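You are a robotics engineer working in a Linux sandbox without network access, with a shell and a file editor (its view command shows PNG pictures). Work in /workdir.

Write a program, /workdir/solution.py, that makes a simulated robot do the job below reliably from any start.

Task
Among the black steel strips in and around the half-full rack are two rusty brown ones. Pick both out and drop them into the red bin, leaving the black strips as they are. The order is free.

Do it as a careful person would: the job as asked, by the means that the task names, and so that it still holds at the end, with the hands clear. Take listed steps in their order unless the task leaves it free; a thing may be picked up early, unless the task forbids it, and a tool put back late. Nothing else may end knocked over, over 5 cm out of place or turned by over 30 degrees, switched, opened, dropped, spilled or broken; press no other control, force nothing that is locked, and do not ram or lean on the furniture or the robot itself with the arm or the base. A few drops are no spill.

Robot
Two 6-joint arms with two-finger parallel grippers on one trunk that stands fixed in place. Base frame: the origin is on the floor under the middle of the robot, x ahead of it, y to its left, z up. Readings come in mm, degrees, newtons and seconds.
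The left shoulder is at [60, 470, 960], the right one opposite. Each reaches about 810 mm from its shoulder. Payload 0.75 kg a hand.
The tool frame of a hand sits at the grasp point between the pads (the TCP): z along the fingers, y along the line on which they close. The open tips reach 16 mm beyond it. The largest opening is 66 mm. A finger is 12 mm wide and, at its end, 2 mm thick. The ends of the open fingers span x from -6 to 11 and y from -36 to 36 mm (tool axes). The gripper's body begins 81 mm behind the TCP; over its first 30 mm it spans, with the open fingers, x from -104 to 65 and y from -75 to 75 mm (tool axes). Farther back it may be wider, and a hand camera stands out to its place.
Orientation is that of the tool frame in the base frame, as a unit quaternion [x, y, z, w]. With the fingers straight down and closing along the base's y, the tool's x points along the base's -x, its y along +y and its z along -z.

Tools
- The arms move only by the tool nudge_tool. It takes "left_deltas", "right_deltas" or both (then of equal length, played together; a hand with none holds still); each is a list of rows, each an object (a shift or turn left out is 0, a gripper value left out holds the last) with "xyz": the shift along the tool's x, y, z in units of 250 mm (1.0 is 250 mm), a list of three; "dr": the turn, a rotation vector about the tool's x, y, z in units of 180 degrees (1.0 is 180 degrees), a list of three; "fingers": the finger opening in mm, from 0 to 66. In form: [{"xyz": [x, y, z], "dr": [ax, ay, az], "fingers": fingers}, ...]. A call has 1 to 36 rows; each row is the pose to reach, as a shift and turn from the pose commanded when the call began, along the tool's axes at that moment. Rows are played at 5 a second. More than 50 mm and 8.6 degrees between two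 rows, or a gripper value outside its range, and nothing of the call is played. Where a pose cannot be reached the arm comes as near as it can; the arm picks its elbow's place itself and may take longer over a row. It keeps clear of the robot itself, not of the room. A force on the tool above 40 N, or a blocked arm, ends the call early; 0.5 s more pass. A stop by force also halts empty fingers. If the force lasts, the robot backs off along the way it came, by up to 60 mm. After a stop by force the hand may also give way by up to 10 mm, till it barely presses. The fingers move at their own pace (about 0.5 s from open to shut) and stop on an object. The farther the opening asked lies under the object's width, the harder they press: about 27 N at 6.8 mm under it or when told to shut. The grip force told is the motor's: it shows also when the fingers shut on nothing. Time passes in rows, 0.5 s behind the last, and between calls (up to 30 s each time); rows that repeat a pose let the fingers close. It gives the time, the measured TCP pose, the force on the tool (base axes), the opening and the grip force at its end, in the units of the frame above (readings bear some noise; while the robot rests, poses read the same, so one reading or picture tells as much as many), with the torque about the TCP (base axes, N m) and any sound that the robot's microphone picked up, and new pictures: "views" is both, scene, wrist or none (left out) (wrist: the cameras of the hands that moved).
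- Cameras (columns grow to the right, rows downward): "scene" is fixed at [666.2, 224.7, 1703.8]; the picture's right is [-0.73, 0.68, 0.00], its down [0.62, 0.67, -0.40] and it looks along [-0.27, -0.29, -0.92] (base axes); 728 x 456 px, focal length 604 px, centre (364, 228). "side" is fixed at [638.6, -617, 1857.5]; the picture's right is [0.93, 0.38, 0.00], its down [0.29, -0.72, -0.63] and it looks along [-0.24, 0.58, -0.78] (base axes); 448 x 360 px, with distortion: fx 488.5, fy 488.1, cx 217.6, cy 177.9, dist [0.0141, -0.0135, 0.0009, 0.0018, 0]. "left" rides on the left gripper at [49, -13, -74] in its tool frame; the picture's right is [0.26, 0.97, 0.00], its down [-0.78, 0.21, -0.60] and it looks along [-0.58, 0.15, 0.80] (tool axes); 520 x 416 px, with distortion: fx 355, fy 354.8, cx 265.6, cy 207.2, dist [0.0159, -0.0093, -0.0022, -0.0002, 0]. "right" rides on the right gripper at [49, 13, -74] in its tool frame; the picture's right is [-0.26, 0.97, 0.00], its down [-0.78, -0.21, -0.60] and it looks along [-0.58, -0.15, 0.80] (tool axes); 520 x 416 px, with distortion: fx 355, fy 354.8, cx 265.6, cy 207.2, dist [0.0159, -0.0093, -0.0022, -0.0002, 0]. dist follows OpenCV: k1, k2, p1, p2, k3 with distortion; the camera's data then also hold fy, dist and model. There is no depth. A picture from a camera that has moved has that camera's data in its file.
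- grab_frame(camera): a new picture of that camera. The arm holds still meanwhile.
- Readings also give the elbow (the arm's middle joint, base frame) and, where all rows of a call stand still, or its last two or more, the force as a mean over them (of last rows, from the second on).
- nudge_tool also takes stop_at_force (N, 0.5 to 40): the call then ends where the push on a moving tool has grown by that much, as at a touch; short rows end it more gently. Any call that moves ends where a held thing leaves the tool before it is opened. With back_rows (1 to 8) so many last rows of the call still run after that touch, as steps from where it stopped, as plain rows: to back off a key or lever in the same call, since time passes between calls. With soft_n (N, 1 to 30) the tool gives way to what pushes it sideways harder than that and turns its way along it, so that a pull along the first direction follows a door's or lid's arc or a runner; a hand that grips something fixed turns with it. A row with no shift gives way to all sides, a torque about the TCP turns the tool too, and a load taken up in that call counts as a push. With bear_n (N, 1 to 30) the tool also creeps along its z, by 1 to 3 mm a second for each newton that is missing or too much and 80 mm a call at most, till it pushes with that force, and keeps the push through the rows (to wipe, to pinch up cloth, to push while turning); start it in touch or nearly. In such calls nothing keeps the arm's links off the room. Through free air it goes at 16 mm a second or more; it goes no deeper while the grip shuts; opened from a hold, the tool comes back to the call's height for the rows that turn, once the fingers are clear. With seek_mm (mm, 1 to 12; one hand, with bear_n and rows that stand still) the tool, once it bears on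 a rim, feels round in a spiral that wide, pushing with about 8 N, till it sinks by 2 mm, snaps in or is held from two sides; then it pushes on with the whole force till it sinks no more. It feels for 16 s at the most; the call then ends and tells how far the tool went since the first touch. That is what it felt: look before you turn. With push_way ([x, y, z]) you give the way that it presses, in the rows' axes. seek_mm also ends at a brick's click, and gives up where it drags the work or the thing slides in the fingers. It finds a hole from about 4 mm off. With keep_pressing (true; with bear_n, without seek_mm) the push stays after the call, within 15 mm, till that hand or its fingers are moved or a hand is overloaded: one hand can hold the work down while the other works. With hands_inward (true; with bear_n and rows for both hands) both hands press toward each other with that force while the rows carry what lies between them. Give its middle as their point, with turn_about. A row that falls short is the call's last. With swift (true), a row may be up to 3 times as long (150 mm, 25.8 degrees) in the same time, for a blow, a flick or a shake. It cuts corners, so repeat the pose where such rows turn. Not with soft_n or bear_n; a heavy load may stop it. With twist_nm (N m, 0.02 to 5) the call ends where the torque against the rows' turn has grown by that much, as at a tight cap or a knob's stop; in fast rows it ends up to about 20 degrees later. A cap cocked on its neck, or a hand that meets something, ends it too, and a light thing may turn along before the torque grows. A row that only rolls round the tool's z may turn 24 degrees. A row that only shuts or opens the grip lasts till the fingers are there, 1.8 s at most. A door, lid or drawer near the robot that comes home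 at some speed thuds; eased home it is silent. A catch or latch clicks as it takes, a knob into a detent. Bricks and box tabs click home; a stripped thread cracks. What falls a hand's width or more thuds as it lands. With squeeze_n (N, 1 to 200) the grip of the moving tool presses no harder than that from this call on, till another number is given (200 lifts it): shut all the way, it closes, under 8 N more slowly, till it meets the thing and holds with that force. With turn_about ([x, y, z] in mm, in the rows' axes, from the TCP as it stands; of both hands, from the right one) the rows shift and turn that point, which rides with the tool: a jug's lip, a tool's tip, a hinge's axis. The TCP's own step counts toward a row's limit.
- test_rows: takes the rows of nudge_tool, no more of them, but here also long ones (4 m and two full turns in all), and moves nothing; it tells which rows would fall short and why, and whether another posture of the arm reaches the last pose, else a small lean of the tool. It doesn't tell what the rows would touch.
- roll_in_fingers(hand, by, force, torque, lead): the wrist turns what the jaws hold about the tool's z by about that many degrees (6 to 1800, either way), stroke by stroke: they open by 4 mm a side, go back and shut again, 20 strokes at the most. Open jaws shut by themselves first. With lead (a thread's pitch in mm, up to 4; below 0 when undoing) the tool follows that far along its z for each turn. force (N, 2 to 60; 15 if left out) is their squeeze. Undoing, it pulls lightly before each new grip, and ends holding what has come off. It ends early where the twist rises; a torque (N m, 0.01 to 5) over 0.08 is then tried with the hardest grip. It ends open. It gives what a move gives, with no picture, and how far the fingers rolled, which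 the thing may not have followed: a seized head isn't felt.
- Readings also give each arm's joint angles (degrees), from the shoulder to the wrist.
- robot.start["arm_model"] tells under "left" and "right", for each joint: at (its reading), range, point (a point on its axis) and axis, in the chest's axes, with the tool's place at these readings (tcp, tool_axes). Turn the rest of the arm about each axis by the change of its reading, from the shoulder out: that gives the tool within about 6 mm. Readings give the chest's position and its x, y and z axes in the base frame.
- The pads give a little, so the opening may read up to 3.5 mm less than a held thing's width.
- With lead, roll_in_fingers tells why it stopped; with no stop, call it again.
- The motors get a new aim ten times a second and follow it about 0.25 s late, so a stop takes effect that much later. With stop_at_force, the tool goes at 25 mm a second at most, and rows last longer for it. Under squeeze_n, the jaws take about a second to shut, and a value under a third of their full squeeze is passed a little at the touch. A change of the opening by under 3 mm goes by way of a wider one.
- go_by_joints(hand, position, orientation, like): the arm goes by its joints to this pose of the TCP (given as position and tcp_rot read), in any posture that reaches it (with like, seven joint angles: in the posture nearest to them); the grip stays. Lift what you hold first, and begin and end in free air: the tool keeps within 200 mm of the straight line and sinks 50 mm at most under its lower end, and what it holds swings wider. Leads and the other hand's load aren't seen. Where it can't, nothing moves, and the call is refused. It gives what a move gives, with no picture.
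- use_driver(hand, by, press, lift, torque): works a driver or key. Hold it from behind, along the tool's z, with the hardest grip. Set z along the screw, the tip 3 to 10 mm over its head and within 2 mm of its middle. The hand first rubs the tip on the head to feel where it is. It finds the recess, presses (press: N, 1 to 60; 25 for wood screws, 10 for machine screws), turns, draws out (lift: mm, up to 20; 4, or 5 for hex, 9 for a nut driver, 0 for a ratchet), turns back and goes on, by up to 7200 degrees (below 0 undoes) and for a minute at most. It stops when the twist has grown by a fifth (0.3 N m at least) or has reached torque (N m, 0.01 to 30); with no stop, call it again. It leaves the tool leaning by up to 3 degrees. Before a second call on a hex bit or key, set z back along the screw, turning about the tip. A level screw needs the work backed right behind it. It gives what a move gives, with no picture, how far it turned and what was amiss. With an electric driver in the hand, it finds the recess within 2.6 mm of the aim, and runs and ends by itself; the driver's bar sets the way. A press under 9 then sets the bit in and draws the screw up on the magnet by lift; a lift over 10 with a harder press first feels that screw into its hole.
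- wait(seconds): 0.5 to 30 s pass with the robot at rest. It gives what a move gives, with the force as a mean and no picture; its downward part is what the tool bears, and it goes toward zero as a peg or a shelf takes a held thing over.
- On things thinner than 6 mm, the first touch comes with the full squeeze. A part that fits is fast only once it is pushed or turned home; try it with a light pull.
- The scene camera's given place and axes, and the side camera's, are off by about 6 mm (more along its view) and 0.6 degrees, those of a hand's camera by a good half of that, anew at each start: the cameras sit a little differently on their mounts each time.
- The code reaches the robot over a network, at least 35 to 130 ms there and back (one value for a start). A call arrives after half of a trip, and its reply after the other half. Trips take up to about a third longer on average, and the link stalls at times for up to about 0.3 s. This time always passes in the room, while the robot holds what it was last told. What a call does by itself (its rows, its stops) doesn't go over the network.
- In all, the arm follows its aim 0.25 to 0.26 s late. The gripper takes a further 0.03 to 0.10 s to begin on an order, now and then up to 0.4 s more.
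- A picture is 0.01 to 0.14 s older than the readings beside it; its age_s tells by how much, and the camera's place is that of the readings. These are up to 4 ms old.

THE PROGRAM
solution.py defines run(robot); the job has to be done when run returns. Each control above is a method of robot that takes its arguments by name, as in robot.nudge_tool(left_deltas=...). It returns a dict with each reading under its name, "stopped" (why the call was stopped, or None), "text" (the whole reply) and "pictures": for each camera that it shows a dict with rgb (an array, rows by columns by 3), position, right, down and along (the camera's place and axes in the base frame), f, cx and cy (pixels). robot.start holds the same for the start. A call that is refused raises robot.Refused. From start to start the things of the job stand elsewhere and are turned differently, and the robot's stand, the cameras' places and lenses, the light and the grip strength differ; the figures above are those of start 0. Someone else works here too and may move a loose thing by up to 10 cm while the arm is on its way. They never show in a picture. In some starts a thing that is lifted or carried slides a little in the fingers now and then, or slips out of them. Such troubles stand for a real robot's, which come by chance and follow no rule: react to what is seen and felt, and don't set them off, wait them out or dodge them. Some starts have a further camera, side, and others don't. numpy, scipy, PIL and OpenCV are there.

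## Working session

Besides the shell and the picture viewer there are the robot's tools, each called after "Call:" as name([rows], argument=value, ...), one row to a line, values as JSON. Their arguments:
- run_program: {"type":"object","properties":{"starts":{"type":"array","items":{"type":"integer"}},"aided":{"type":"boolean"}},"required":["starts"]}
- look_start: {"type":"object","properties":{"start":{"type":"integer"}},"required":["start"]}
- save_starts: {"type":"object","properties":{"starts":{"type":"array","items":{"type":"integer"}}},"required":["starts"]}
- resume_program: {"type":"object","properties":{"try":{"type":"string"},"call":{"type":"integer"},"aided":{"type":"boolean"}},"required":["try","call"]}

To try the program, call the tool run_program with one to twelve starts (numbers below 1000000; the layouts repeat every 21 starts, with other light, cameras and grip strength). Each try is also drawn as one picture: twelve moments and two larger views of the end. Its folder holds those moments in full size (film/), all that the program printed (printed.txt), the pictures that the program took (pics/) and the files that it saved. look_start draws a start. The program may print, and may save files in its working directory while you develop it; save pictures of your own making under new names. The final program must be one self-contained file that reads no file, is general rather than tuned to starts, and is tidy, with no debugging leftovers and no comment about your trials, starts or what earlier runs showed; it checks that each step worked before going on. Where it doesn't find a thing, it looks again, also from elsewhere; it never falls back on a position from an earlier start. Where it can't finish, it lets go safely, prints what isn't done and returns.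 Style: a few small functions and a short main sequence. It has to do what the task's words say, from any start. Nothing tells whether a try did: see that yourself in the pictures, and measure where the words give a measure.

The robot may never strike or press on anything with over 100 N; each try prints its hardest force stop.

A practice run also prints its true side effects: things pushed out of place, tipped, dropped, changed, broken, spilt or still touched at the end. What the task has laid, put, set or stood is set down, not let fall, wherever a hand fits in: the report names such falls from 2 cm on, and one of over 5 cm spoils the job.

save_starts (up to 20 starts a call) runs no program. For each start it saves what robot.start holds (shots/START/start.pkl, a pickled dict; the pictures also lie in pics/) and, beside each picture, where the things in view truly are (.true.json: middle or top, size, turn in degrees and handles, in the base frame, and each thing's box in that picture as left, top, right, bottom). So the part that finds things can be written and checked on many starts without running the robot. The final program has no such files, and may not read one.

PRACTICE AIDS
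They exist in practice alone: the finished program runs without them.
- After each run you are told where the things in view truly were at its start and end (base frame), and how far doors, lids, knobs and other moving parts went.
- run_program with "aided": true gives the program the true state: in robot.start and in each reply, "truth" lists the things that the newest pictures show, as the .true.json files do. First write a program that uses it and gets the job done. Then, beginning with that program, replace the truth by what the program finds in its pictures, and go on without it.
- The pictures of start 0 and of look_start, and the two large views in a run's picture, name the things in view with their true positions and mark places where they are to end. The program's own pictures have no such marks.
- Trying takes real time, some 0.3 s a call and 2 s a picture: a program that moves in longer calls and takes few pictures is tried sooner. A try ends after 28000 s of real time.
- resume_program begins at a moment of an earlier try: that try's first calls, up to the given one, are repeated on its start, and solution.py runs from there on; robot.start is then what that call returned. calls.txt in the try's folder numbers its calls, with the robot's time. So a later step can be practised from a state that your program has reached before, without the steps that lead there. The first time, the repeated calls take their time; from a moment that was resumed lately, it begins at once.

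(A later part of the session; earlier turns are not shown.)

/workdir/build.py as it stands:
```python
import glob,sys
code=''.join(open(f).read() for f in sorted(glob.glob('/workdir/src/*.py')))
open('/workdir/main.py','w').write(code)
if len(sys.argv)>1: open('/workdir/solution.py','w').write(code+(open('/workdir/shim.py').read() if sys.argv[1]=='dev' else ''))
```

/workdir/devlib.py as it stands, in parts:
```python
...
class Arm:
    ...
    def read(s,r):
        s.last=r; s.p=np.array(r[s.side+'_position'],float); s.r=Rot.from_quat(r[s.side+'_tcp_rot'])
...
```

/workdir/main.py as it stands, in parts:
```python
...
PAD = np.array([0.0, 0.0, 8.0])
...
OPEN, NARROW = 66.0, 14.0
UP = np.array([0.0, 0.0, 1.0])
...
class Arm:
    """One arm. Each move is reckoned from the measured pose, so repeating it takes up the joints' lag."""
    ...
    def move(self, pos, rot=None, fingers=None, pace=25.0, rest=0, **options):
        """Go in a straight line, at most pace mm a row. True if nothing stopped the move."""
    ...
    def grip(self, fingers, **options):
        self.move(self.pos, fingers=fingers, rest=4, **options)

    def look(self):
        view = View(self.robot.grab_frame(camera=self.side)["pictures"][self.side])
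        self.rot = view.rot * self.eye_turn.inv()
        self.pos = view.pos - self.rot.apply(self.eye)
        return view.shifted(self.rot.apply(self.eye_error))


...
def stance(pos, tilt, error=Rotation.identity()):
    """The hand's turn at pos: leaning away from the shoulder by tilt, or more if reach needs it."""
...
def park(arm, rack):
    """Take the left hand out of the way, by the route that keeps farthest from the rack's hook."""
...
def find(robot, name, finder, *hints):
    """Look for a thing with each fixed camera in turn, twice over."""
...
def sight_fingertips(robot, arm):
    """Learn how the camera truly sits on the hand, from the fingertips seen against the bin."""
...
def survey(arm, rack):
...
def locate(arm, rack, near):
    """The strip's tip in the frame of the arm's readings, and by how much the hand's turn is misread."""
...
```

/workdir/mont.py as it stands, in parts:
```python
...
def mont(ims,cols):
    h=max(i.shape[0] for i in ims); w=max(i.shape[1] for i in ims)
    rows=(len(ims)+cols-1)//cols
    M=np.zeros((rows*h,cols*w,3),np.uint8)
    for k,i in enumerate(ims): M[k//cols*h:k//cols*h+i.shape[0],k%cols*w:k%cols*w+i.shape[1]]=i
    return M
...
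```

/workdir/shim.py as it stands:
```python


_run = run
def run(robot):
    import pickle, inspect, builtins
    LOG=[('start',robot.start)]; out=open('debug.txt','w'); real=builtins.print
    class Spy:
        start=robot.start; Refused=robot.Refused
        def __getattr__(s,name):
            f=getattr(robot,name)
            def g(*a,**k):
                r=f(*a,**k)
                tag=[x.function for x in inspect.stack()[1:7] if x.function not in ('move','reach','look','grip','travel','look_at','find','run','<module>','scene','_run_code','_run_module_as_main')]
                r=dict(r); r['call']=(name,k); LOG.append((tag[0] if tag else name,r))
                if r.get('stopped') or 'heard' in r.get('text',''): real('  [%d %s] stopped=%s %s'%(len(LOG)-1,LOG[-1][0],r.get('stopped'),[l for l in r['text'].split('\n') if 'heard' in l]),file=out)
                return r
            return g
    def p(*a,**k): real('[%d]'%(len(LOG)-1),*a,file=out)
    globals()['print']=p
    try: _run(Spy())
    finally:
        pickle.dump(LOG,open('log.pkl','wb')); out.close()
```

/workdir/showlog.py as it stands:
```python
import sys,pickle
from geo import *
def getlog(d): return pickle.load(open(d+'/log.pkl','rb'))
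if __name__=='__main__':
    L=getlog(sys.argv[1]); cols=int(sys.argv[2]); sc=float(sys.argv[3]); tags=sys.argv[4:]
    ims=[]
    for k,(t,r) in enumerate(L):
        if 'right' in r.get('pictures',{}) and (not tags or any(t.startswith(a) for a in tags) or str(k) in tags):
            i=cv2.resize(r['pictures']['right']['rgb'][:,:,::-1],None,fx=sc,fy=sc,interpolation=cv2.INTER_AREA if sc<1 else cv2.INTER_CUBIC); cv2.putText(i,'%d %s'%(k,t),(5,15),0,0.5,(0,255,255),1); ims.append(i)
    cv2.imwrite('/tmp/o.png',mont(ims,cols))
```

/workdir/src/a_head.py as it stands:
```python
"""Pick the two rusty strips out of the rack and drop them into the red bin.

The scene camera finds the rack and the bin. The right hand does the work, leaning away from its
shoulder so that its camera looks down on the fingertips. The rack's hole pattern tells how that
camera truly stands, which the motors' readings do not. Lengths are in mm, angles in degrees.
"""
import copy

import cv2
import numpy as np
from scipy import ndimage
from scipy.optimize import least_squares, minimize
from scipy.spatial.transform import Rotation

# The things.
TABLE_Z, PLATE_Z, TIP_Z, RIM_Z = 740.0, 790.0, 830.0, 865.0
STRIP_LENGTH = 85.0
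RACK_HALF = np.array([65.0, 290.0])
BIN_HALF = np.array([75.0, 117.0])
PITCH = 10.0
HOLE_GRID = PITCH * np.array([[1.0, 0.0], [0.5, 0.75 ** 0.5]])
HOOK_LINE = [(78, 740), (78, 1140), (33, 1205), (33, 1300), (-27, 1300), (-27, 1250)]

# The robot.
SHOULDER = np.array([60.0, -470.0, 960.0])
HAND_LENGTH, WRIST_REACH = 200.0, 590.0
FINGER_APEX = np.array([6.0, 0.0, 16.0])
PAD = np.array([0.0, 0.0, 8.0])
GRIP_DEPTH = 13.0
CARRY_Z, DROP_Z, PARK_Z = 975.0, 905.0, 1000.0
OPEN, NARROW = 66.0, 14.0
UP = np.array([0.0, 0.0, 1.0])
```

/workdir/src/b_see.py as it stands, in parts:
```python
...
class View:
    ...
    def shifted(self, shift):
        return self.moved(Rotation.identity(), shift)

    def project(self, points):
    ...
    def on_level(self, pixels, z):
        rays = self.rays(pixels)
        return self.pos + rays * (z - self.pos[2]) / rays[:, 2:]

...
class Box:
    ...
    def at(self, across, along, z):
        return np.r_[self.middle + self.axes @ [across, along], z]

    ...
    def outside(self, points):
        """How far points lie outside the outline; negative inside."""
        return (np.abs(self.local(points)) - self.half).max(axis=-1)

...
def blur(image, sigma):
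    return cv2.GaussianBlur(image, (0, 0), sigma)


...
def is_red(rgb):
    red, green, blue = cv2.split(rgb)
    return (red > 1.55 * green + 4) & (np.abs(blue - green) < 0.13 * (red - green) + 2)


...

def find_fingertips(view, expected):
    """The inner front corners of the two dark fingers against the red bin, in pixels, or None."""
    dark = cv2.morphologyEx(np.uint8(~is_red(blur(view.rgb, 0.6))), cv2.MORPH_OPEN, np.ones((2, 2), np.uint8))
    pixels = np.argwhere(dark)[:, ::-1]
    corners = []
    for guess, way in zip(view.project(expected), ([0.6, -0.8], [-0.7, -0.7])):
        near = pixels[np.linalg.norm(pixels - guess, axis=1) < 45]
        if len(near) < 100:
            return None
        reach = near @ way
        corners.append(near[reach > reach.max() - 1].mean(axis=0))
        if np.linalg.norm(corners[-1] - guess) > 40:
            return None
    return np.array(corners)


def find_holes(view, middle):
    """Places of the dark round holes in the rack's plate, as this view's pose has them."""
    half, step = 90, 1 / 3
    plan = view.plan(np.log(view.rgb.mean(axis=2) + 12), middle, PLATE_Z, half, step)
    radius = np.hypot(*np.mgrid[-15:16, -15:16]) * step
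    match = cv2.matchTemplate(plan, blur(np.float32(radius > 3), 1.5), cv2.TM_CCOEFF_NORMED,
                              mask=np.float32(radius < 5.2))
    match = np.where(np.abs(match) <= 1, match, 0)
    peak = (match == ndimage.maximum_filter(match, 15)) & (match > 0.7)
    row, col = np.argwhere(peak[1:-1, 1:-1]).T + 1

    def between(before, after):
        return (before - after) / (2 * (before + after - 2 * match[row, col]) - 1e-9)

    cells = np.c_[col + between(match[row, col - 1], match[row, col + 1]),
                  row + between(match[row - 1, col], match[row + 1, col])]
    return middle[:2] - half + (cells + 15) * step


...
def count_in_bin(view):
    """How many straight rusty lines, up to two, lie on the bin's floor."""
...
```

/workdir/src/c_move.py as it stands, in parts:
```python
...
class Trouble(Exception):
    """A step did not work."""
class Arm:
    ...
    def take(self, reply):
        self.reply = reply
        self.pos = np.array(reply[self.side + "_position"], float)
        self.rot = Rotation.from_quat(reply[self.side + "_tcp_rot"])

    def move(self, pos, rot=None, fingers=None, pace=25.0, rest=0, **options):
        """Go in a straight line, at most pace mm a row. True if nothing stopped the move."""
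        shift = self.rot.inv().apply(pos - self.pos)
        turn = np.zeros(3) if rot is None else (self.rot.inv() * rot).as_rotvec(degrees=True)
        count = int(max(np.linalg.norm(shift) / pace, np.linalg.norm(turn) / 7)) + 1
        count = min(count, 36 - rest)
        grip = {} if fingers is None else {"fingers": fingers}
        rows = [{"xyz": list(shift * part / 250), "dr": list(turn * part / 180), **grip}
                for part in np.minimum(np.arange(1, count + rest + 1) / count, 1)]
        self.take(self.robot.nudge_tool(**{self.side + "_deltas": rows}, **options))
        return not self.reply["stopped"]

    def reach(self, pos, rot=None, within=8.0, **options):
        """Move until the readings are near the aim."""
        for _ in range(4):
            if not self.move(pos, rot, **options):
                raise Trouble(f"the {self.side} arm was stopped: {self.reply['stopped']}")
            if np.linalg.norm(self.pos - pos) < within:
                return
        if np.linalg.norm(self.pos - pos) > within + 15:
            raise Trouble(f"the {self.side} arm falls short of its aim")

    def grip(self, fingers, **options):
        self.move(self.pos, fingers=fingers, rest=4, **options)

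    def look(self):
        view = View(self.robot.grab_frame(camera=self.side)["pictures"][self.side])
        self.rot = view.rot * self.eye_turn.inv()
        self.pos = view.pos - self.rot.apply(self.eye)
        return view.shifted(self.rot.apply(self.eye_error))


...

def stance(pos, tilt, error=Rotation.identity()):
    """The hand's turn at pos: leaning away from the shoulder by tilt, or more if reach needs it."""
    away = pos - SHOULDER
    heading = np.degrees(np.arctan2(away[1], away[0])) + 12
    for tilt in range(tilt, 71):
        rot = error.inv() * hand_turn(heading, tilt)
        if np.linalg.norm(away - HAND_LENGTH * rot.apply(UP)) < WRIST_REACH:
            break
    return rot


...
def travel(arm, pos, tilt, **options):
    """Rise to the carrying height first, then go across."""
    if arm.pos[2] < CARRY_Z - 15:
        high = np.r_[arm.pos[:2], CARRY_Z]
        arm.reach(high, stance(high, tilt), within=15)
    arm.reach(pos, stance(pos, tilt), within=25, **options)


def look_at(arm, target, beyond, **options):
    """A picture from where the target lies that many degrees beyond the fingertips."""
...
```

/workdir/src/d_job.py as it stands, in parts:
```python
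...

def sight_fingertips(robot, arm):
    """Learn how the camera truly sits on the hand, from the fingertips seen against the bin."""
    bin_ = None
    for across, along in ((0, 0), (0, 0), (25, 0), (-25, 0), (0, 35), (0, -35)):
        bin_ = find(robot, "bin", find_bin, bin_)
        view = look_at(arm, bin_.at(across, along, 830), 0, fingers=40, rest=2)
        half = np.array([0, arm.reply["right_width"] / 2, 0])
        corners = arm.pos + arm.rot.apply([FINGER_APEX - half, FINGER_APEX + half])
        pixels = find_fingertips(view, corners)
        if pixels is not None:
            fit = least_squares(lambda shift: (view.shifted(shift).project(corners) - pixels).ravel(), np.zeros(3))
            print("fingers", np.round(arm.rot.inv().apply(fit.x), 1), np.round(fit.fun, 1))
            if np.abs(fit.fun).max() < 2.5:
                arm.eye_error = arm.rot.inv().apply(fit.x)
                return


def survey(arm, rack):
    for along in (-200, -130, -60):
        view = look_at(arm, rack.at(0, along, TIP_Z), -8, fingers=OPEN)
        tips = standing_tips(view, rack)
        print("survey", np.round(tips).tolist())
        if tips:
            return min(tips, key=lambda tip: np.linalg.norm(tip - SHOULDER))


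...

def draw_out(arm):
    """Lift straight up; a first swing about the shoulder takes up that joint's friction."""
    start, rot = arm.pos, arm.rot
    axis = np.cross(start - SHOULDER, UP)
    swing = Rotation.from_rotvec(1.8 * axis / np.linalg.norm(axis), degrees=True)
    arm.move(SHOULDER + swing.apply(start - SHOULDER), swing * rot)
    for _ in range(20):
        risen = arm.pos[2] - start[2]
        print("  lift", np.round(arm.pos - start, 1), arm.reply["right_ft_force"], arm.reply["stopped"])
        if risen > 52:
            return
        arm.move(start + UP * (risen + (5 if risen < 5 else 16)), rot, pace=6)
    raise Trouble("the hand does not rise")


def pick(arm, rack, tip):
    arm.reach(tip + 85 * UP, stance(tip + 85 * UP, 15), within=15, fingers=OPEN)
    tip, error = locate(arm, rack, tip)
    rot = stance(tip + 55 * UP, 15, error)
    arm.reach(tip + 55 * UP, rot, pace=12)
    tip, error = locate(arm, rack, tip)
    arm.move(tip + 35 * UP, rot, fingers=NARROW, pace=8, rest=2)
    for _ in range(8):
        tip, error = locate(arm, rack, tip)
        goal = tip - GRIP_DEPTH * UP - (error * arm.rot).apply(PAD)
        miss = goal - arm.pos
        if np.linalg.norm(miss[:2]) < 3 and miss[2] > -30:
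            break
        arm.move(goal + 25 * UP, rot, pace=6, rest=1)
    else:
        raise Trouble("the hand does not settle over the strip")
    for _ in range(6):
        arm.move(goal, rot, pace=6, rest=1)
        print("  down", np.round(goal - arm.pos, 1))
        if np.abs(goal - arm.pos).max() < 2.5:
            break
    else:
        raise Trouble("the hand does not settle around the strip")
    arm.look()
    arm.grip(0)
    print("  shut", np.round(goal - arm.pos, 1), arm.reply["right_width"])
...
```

```bash
cd /workdir && python3 - <<'E'
s=open('src/b_see.py').read()
a=s.index('def find_fingertips'); b=s.index('def find_holes')
s=s[:a]+'''def find_fingertips(view, expected):
    """The inner front corners of the two dark fingers against the red bin, in pixels, or None."""
    _, labels = cv2.connectedComponents(np.uint8(~is_red(blur(view.rgb, 0.6))))
    pixels = np.argwhere(np.bincount(labels.ravel())[labels] * (labels > 0) > 2000)[:, ::-1]
    corners = []
    for guess, way in zip(view.project(expected), ([0.6, -0.8], [-0.7, -0.7])):
        near = pixels[np.linalg.norm(pixels - guess, axis=1) < 45]
        if len(near) < 100:
            return None
        reach = near @ way
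        corners.append(near[reach > reach.max() - 1].mean(axis=0) + 1.5 * np.array(way))
        if np.linalg.norm(corners[-1] - guess) > 40:
            return None
    return np.array(corners)


'''+s[b:]
open('src/b_see.py','w').write(s)
s=open('src/a_head.py').read()
s=s.replace("FINGER_APEX = np.array([6.0, 0.0, 16.0])","FINGER_APEX = np.array([5.3, 0.0, 16.0])")
open('src/a_head.py','w').write(s)
E
python3 build.py; cat > t_cal.py <<'E'
from showlog import *
from main import *
import glob,sys
class Rb: pass
out=[]
for d in sorted(glob.glob(sys.argv[1])):
    L=getlog(d); rb=Rb(); rb.start=L[0][1]; arm=Arm(rb,'right')
    for k,(t,r) in enumerate(L):
        if t=='sight_fingertips' and 'right' in r.get('pictures',{}):
            rb.grab_frame=lambda camera:r; view=arm.look(); w=[x['right_width'] for _,x in L[:k] if 'right_width' in x][-1]
            half=np.array([0,w/2,0]); corners = arm.pos + arm.rot.apply([FINGER_APEX - half, FINGER_APEX + half])
            pixels=find_fingertips(view,corners)
            if pixels is None: print(d,k,None); continue
            fit = least_squares(lambda shift: (view.shifted(shift).project(corners) - pixels).ravel(), np.zeros(3))
            e=arm.rot.inv().apply(fit.x); out.append(e); print(d,k,np.round(e,1),np.round(fit.fun,1))
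print(np.mean(out,0),np.std(out,0))
E
python3 t_cal.py 'runs/009_*'; python3 - <<'E'
from showlog import *
L=getlog('runs/009_start8')
cv2.imwrite('/tmp/o.png',mont([L[k][1]['pictures']['right']['rgb'][:,:,::-1] for k in (6,9,12)],3))
E
```

```text
runs/009_start10 6 [-1.   4.  -2.1] [-0.1 -0.4  0.1  0.4]
runs/009_start12 6 [-5.5 -1.4  4.9] [-0.1 -0.5  0.1  0.5]
runs/009_start13 6 [-3.   5.1  2.4] [-0.1 -0.4  0.1  0.3]
runs/009_start4 6 [-4.7 -2.9  9.6] [-0.1 -0.2  0.1  0.2]
runs/009_start5 6 [-5.5 -0.4  3. ] [-0.1 -0.4  0.1  0.4]
runs/009_start7 5 [-5.   1.7 -0.3] [-0.2 -0.7  0.2  0.7]
runs/009_start8 6 None
runs/009_start8 9 None
runs/009_start8 12 [ 0.7 -2.7 -0.7] [-0.1 -0.6  0.1  0.5]
runs/009_start9 5 [-4.6 -1.7  1.9] [-0.2 -0.7  0.2  0.6]
[-3.58038126  0.21160297  2.34059194] [2.16401403 2.86889403 3.47486806]
```

View /tmp/o.png

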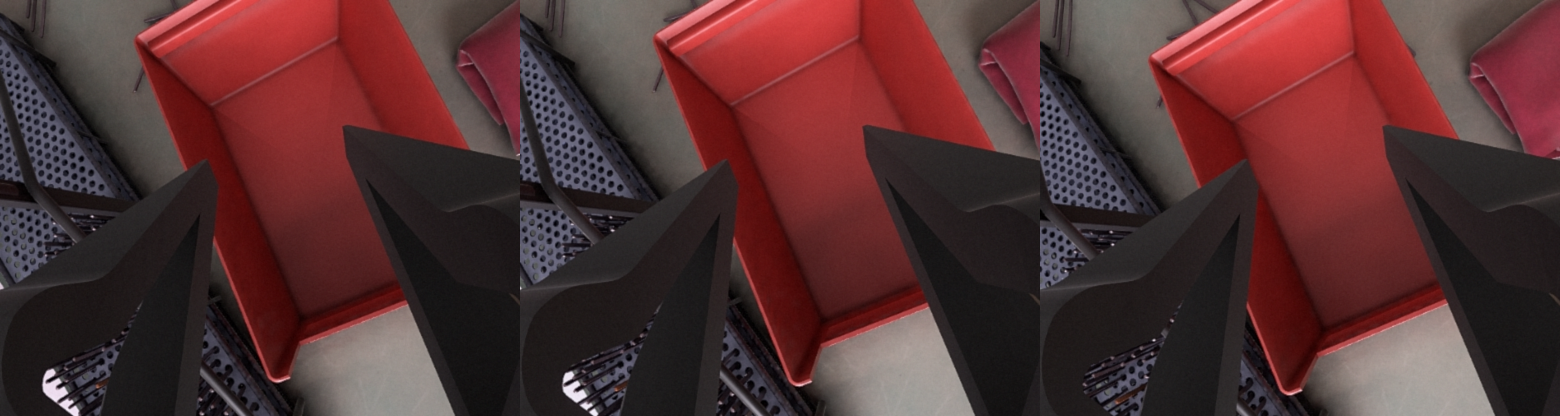

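```bash
cd /workdir && cat main.py > solution.py; cat >> solution.py <<'E'

def run(robot):
    arm = Arm(robot, "right")
    park(Arm(robot, "left"), find(robot, "rack", find_rack))
    sight_fingertips(robot, arm)
    rack = find(robot, "rack", find_rack)
    tip = survey(arm, rack)
    arm.reach(tip + 85 * UP, stance(tip + 85 * UP, 15), within=15, fingers=OPEN)
    tip, error = locate(arm, rack, tip)
    rot = stance(tip + 55 * UP, 15, error)
    arm.reach(tip + 55 * UP, rot, pace=12)
    tip, error = locate(arm, rack, tip)
    arm.move(tip + 35 * UP, rot, fingers=NARROW, pace=8, rest=2)
    tip, error = locate(arm, rack, tip)
    arm.reach(tip + 21 * UP, rot, within=3, pace=6, rest=1)
    tip, error = locate(arm, rack, tip)
    out = (error*rot).apply([1,0,0])*[1,1,0]; out/=np.linalg.norm(out)
    for depth, ds in ((7,(0,3,6,9,12,6,0,-3,-6,-9,-12,-6,0)),(13,(0,3,6,9,12,6,0,-3,-6,-9,-12,-6,0))):
      for d in ds:
        goal = tip - depth * UP - (error * arm.rot).apply(PAD) + d*out
        arm.reach(goal, rot, within=1.5, pace=6, rest=1)
        try: t2,_=locate(arm,rack,tip)
        except Trouble: t2=tip
        q=(error*arm.rot).inv().apply(t2-arm.pos)
        arm.grip(0); w=arm.reply['right_width']
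        print('EXP',depth,d,'tip in tool',np.round(q,1),'w',w)
        arm.grip(NARROW)
E
cat shim.py >> solution.py
```

```text
(no output)
```

Call:
run_program(starts=[5,10], aided=true)

```text
start 5: the program ran to its end; ended at 172 s after 144 calls; force stops 0; side effects: none; picture: runs/010_start5/film.png
truly, at the start (base frame, mm): rusty strip middle [310.0, 82.0, 788.0], turned 67.0 degrees; reject bin middle [507.0, -67.0, 802.0], turned 177.0 degrees; rusty strip middle [313.0, -48.0, 788.0], turned 127.0 degrees; racked strip middle [368.0, -91.0, 788.0], turned 95.0 degrees; racked strip middle [378.0, -91.0, 788.0], turned 109.0 degrees; racked strip middle [358.0, -91.0, 788.0], turned 73.0 degrees; racked strip middle [349.0, -92.0, 788.0], turned 13.0 degrees; racked strip middle [338.0, -91.0, 788.0], turned 125.0 degrees; racked strip middle [329.0, -93.0, 788.0], turned -54.0 degrees; racked strip middle [374.0, -83.0, 788.0], turned 14.0 degrees; racked strip middle [354.0, -84.0, 788.0], turned -5.0 degrees; racked strip middle [363.0, -83.0, 788.0], turned 116.0 degrees; racked strip middle [319.0, -92.0, 788.0], turned 11.0 degrees; racked strip middle [344.0, -83.0, 788.0], turned 8.0 degrees; racked strip middle [334.0, -83.0, 788.0], turned 16.0 degrees; racked strip middle [307.0, -91.0, 788.0], turned 143.0 degrees
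truly, at the end (base frame, mm): rusty strip middle [309.0, 81.0, 787.0], turned 139.0 degrees; reject bin middle [507.0, -67.0, 802.0], turned 177.0 degrees; rusty strip middle [312.0, -47.0, 787.0], turned -18.0 degrees; racked strip middle [294.0, -30.0, 787.0], turned -173.0 degrees; racked strip middle [292.0, -66.0, 787.0], turned -90.0 degrees; racked strip middle [318.0, -23.0, 787.0], turned -20.0 degrees; racked strip middle [308.0, -21.0, 787.0], turned 89.0 degrees; racked strip middle [282.0, -49.0, 787.0], turned -25.0 degrees; racked strip middle [297.0, -73.0, 788.0], turned 176.0 degrees; racked strip middle [297.0, -22.0, 788.0], turned -171.0 degrees; racked strip middle [333.0, -31.0, 787.0], turned -21.0 degrees; racked strip middle [338.0, -39.0, 787.0], turned -21.0 degrees; racked strip middle [338.0, -56.0, 787.0], turned -179.0 degrees; racked strip middle [329.0, -22.0, 788.0], turned 170.0 degrees; racked strip middle [283.0, -32.0, 788.0], turned -134.0 degrees; racked strip middle [343.0, -48.0, 787.0], turned -21.0 degrees

start 10: the program ran to its end; ended at 193 s after 154 calls; force stops 0; side effects: none; picture: runs/010_start10/film.png
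truly, at the start (base frame, mm): rusty strip middle [310.0, 132.0, 788.0], turned 67.0 degrees; reject bin middle [525.0, 104.0, 802.0], turned -178.0 degrees; rusty strip middle [313.0, 2.0, 788.0], turned 127.0 degrees; racked strip middle [288.0, -42.0, 788.0], turned -80.0 degrees; racked strip middle [298.0, -41.0, 788.0], turned 109.0 degrees; racked strip middle [279.0, -41.0, 788.0], turned 42.0 degrees; racked strip middle [293.0, -32.0, 788.0], turned 92.0 degrees; racked strip middle [282.0, -33.0, 788.0], turned 164.0 degrees; racked strip middle [307.0, -41.0, 788.0], turned 143.0 degrees; racked strip middle [304.0, -33.0, 788.0], turned -1.0 degrees; racked strip middle [289.0, -24.0, 788.0], turned 20.0 degrees; racked strip middle [298.0, -25.0, 788.0], turned -125.0 degrees; racked strip middle [272.0, -32.0, 788.0], turned 154.0 degrees; racked strip middle [279.0, -25.0, 788.0], turned -34.0 degrees; racked strip middle [314.0, -34.0, 788.0], turned -40.0 degrees; racked strip middle [294.0, -17.0, 788.0], turned -79.0 degrees
truly, at the end (base frame, mm): rusty strip middle [309.0, 131.0, 787.0], turned -23.0 degrees; reject bin middle [525.0, 104.0, 802.0], turned -178.0 degrees; rusty strip middle [312.0, 3.0, 787.0], turned 67.0 degrees; racked strip middle [292.0, -16.0, 787.0], turned -92.0 degrees; racked strip middle [298.0, -23.0, 787.0], turned -24.0 degrees; racked strip middle [338.0, -6.0, 787.0], turned 177.0 degrees; racked strip middle [294.0, 20.0, 787.0], turned 161.0 degrees; racked strip middle [328.0, -25.0, 787.0], turned -22.0 degrees; racked strip middle [338.0, 11.0, 787.0], turned -20.0 degrees; racked strip middle [282.0, 1.0, 787.0], turned -25.0 degrees; racked strip middle [307.0, 28.0, 787.0], turned -23.0 degrees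; racked strip middle [333.0, 20.0, 787.0], turned -20.0 degrees; racked strip middle [318.0, 29.0, 787.0], turned -20.0 degrees; racked strip middle [312.0, -32.0, 787.0], turned -21.0 degrees; racked strip middle [343.0, 2.0, 787.0], turned -20.0 degrees; racked strip middle [297.0, 27.0, 788.0], turned -172.0 degrees
```

```bash
cd /workdir && for s in 5 10; do grep -E "EXP|fingers|stopped" runs/010_start$s/debug.txt; done
```

```text
[6] fingers [-5.5 -0.4  3. ] [-0.1 -0.4  0.1  0.4]
[21] EXP 7 0 tip in tool [-0.1 -0.8  2.1] w 3.3
[26] EXP 7 3 tip in tool [-6.2  3.2 -0.9] w 0.0
[31] EXP 7 6 tip in tool [-7.8 -1.1 -1.7] w 0.0
[35] EXP 7 9 tip in tool [-13.9  -3.2   0.9] w 0.0
[39] EXP 7 12 tip in tool [-15.9  -2.7  -0.1] w 0.0
[46] EXP 7 6 tip in tool [-7.8 -2.1 -0.8] w 0.0
[50] EXP 7 0 tip in tool [-3.8  0.1 -0.7] w 1.1
[54] EXP 7 -3 tip in tool [1.2 3.7 0. ] w 1.1
[58] EXP 7 -6 tip in tool [3.2 0.8 2.1] w 1.1
[63] EXP 7 -9 tip in tool [8.4 1.2 2.4] w 1.1
[67] EXP 7 -12 tip in tool [11.   0.7  2.1] w 0.0
[74] EXP 7 -6 tip in tool [ 3.  -1.6  4.5] w 1.1
[79] EXP 7 0 tip in tool [-1.7  2.2  0.1] w 1.1
[84] EXP 13 0 tip in tool [-0.5  1.1 -4.4] w 1.1
[89] EXP 13 3 tip in tool [-3.2  1.5 -5.3] w 0.9
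[93] EXP 13 6 tip in tool [-5.2  0.7 -5.2] w 0.0
[97] EXP 13 9 tip in tool [-7.4  2.7 -7.5] w 0.0
[101] EXP 13 12 tip in tool [-14.3  -1.8  -5. ] w 0.0
[108] EXP 13 6 tip in tool [-3.7 -1.5 -8.1] w 0.9
[113] EXP 13 0 tip in tool [ 0.2  1.9 -4.9] w 1.1
[118] EXP 13 -3 tip in tool [ 2.9  1.8 -5.5] w 1.1
[122] EXP 13 -6 tip in tool [ 5.5  0.4 -4.4] w 1.1
[127] EXP 13 -9 tip in tool [ 8.8  2.1 -3. ] w 1.1
[131] EXP 13 -12 tip in tool [11.5  1.3 -2.7] w 0.9
[138] EXP 13 -6 tip in tool [ 4.8  0.  -4. ] w 1.1
[143] EXP 13 0 tip in tool [-0.1 -0.  -5.9] w 1.1
[6] fingers [-1.1  4.  -1.9] [-0.2 -0.7  0.2  0.7]
[24] EXP 7 0 tip in tool [ 5.5  0.1 -1.5] w 1.1
[31] EXP 7 3 tip in tool [-3.7  1.7  1.2] w 1.1
[36] EXP 7 6 tip in tool [-5.7  2.6 -0.8] w 0.0
[40] EXP 7 9 tip in tool [-7.6 -1.4 -1. ] w 0.0
[44] EXP 7 12 tip in tool [-10.9  -1.5  -3.7] w 0.0
[51] EXP 7 6 tip in tool [-4.4 -0.8 -1.5] w 0.8
[56] EXP 7 0 tip in tool [-0.1  1.2  0.6] w 1.1
[60] EXP 7 -3 tip in tool [3.9 1.  0.5] w 1.1
[64] EXP 7 -6 tip in tool [5.4 1.8 1.4] w 1.1
[68] EXP 7 -9 tip in tool [9.6 1.7 2.3] w 0.8
[73] EXP 7 -12 tip in tool [11.   2.1  3.3] w 0.0
[79] EXP 7 -6 tip in tool [ 7.4 -3.1  3.4] w 1.1
[84] EXP 7 0 tip in tool [0.4 1.7 1.2] w 1.1
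[89] EXP 13 0 tip in tool [ 0.2  5.7 -6. ] w 1.1
[94] EXP 13 3 tip in tool [-2.1  1.1 -6.2] w 1.1
[98] EXP 13 6 tip in tool [-4.7  1.  -7.1] w 0.0
[102] EXP 13 9 tip in tool [-7.7  0.6 -7.8] w 0.0
[106] EXP 13 12 tip in tool [-11.1  -1.6  -8.1] w 0.0
[113] EXP 13 6 tip in tool [-2.9 -2.2 -6.6] w 0.8
[119] EXP 13 0 tip in tool [ 1.6  2.5 -4.8] w 1.1
[124] EXP 13 -3 tip in tool [ 4.1  1.  -4.7] w 1.1
[128] EXP 13 -6 tip in tool [ 8.4  0.1 -4.7] w 1.1
[135] EXP 13 -9 tip in tool [9.6 1.3 0.5] w 1.1
[142] EXP 13 -12 tip in tool [11.7  0.7 -0.8] w 0.0
[149] EXP 13 -6 tip in tool [10.4  4.8 -3.4] w 2.9
[153] EXP 13 0 tip in tool [ 5.7  0.8 -4. ] w 2.9
```

```bash
cd /workdir && sed -i 's/PAD = np.array(\[0.0, 0.0, 8.0\])/PAD = np.array([2.5, 0.0, 8.0])/' src/a_head.py && python3 - <<'E'
s=open('src/c_move.py').read()
a=s.index('    def move('); b=s.index('    def grip(')
s=s[:a]+'''    def move(self, pos, rot=None, fingers=None, pace=25.0, rest=0, **options):
        """Go in a straight line, at most pace mm a row.

        Friction in the joints can pass for a force, so one stop by force is let pass, but not two running.
        """
        shift = self.rot.inv().apply(pos - self.pos)
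        turn = np.zeros(3) if rot is None else (self.rot.inv() * rot).as_rotvec(degrees=True)
        count = int(max(np.linalg.norm(shift) / pace, np.linalg.norm(turn) / 7)) + 1
        count = min(count, 36 - rest)
        grip = {} if fingers is None else {"fingers": fingers}
        rows = [{"xyz": list(shift * part / 250), "dr": list(turn * part / 180), **grip}
                for part in np.minimum(np.arange(1, count + rest + 1) / count, 1)]
        before = self.stopped
        self.take(self.robot.nudge_tool(**{self.side + "_deltas": rows}, **options))
        if self.stopped and (before or "force" not in self.stopped):
            raise Trouble(f"the {self.side} arm was {self.stopped}")

    def reach(self, pos, rot=None, within=8.0, **options):
        """Move until the readings are near the aim."""
        for _ in range(5):
            self.move(pos, rot, **options)
            if np.linalg.norm(self.pos - pos) < within and not self.stopped:
                return
        if np.linalg.norm(self.pos - pos) > within + 15:
            raise Trouble(f"the {self.side} arm falls short of its aim")

'''+s[b:]
s=s.replace('''        self.reply = reply
''','''        self.stopped, self.width = reply.get("stopped"), reply[self.side + "_width"]
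''')
s=s.replace('''def stance(pos, tilt, error=Rotation.identity()):
    """The hand's turn at pos: leaning away from the shoulder by tilt, or more if reach needs it."""
    away = pos - SHOULDER
''','''def stance(pos, tilt, error=Rotation.identity()):
    """The hand's turn at pos: leaning away from the shoulder by tilt, or more if reach needs it."""
    away = pos - SHOULDER
''')
open('src/c_move.py','w').write(s)

s=open('src/d_job.py').read()
a=s.index('def sight_fingertips'); b=s.index('def survey')
s=s[:a]+'''def sight_fingertips(robot, arm):
    """Learn how the camera truly sits on the hand, from the fingertips seen against the bin."""
    target = find(robot, "bin", find_bin).at(0, 0, 830)
    for opening in (40, 40, 34, 28, 28):
        view = look_at(arm, target, 0, fingers=opening, rest=3)
        half = np.array([0, arm.width / 2, 0])
        corners = arm.pos + arm.rot.apply([FINGER_APEX - half, FINGER_APEX + half])
        pixels = find_fingertips(view, corners)
        if pixels is not None:
            fit = least_squares(lambda shift: (view.shifted(shift).project(corners) - pixels).ravel(), np.zeros(3))
            print("fingers", np.round(arm.rot.inv().apply(fit.x), 1), np.round(fit.fun, 1))
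            if np.abs(fit.fun).max() < 2.5:
                arm.eye_error = arm.rot.inv().apply(fit.x)
                return
        red = np.argwhere(is_red(blur(view.rgb, 2.0)))[:, ::-1]
        if len(red) > 10000:
            target = view.on_level(np.median(red, axis=0), 830)[0]
        else:
            target = find(robot, "bin", find_bin).at(0, 0, 830)


'''+s[b:]
a=s.index('def draw_out')
s=s[:a]+'''def draw_out(arm):
    """Lift straight up; a first swing about the shoulder takes up that joint's friction."""
    start, rot = arm.pos, arm.rot
    axis = np.cross(start - SHOULDER, UP)
    swing = Rotation.from_rotvec(1.8 * axis / np.linalg.norm(axis), degrees=True)
    arm.move(SHOULDER + swing.apply(start - SHOULDER), swing * rot)
    for _ in range(20):
        risen = arm.pos[2] - start[2]
        print("  lift", np.round(arm.pos - start, 1), arm.width)
        if risen > 52:
            return
        arm.move(start + UP * (risen + (5 if risen < 5 else 16)), rot, pace=6)
    raise Trouble("the hand does not rise")


def pick(arm, rack, tip):
    arm.reach(tip + 85 * UP, stance(tip + 85 * UP, 15), within=15, fingers=OPEN)
    tip, error = locate(arm, rack, tip)
    rot = stance(tip + 55 * UP, 15, error)
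    arm.reach(tip + 55 * UP, rot, pace=12)
    tip, error = locate(arm, rack, tip)
    arm.move(tip + 35 * UP, rot, fingers=NARROW, pace=8, rest=2)
    for _ in range(8):
        tip, error = locate(arm, rack, tip)
        goal = tip - GRIP_DEPTH * UP - (error * arm.rot).apply(PAD)
        miss = goal - arm.pos
        if np.linalg.norm(miss[:2]) < 3 and miss[2] > -30:
            break
        arm.move(goal + 25 * UP, rot, pace=6, rest=1)
    else:
        raise Trouble("the hand does not settle over the strip")
    arm.reach(goal, rot, within=3, pace=6, rest=1)
    arm.grip(0)
    print("  shut", np.round(goal - arm.pos, 1), arm.width)
    if not arm.holding():
        raise Trouble("the fingers shut on nothing")
    draw_out(arm)


def drop_spot(bin_, z):
    """The bin's middle, or as near to it as the arm easily reaches."""
    away = bin_.middle - SHOULDER[:2]
    back = away * min(720 / np.linalg.norm(away) - 1, 0)
    return bin_.at(*np.clip(back @ bin_.axes, 50 - BIN_HALF, BIN_HALF - 50), z)


def deliver(robot, arm):
    """Bring the strip down into the bin's mouth, make sure that the bin is still there, and let go."""
    bin_ = find(robot, "bin", find_bin)
    for _ in range(4):
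        spot = drop_spot(bin_, CARRY_Z)
        travel(arm, spot, 20)
        arm.reach(drop_spot(bin_, DROP_Z), stance(spot, 20), within=12)
        bin_ = find(robot, "bin", find_bin, bin_)
        print("bin", np.round(spot), np.round(bin_.middle), arm.width)
        if bin_.outside(arm.pos) < -35:
            arm.grip(30)
            return bin_
    raise Trouble("the bin does not stay in its place")


def run(robot):
    arm = Arm(robot, "right")
    park(Arm(robot, "left"), find(robot, "rack", find_rack))
    sight_fingertips(robot, arm)
    for _ in range(4):
        try:
            rack = find(robot, "rack", find_rack)
            print("rack", np.round(rack.middle), rack.yaw)
            tip = survey(arm, rack)
            if tip is None:
                print("TROUBLE none seen")
                break
            pick(arm, rack, tip)
            bin_ = deliver(robot, arm)
            count = count_in_bin(look_at(arm, bin_.at(0, 0, TABLE_Z), -10, fingers=OPEN))
            print("COUNT", count)
            if count == 2:
                break
        except Trouble as trouble:
            print("TROUBLE", trouble)
            arm.look()
            arm.grip(NARROW)
            if arm.pos[2] < 870:
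                draw_out(arm)
            travel(arm, np.r_[arm.pos[:2], CARRY_Z], 25, fingers=OPEN)
            arm.look()
'''
open('src/d_job.py','w').write(s)
s=open('src/c_move.py').read()
s=s.replace('''    def look(self):''','''    def holding(self):
        return 0.4 < self.width < 5

    def look(self):''')
open('src/c_move.py','w').write(s)
E
python3 build.py dev; cat > brief.py <<'E'
import sys,glob,re,pickle,numpy as np
for d in sorted(glob.glob('runs/%s_*'%sys.argv[1]),key=lambda d:int(d.split('start')[1])):
    try: t=open(d+'/debug.txt').read().split('\n')
    except Exception as e: print(d,e); continue
    keep=[re.sub(r'\s+',' ',l)[:170] for l in t if re.search('fingers|stopped=s|COUNT|shut|no grid|TROUBLE|not done|Not done',l)]
    print(d[5:],' ;'.join(keep))
E
```

```text
(no output)
```

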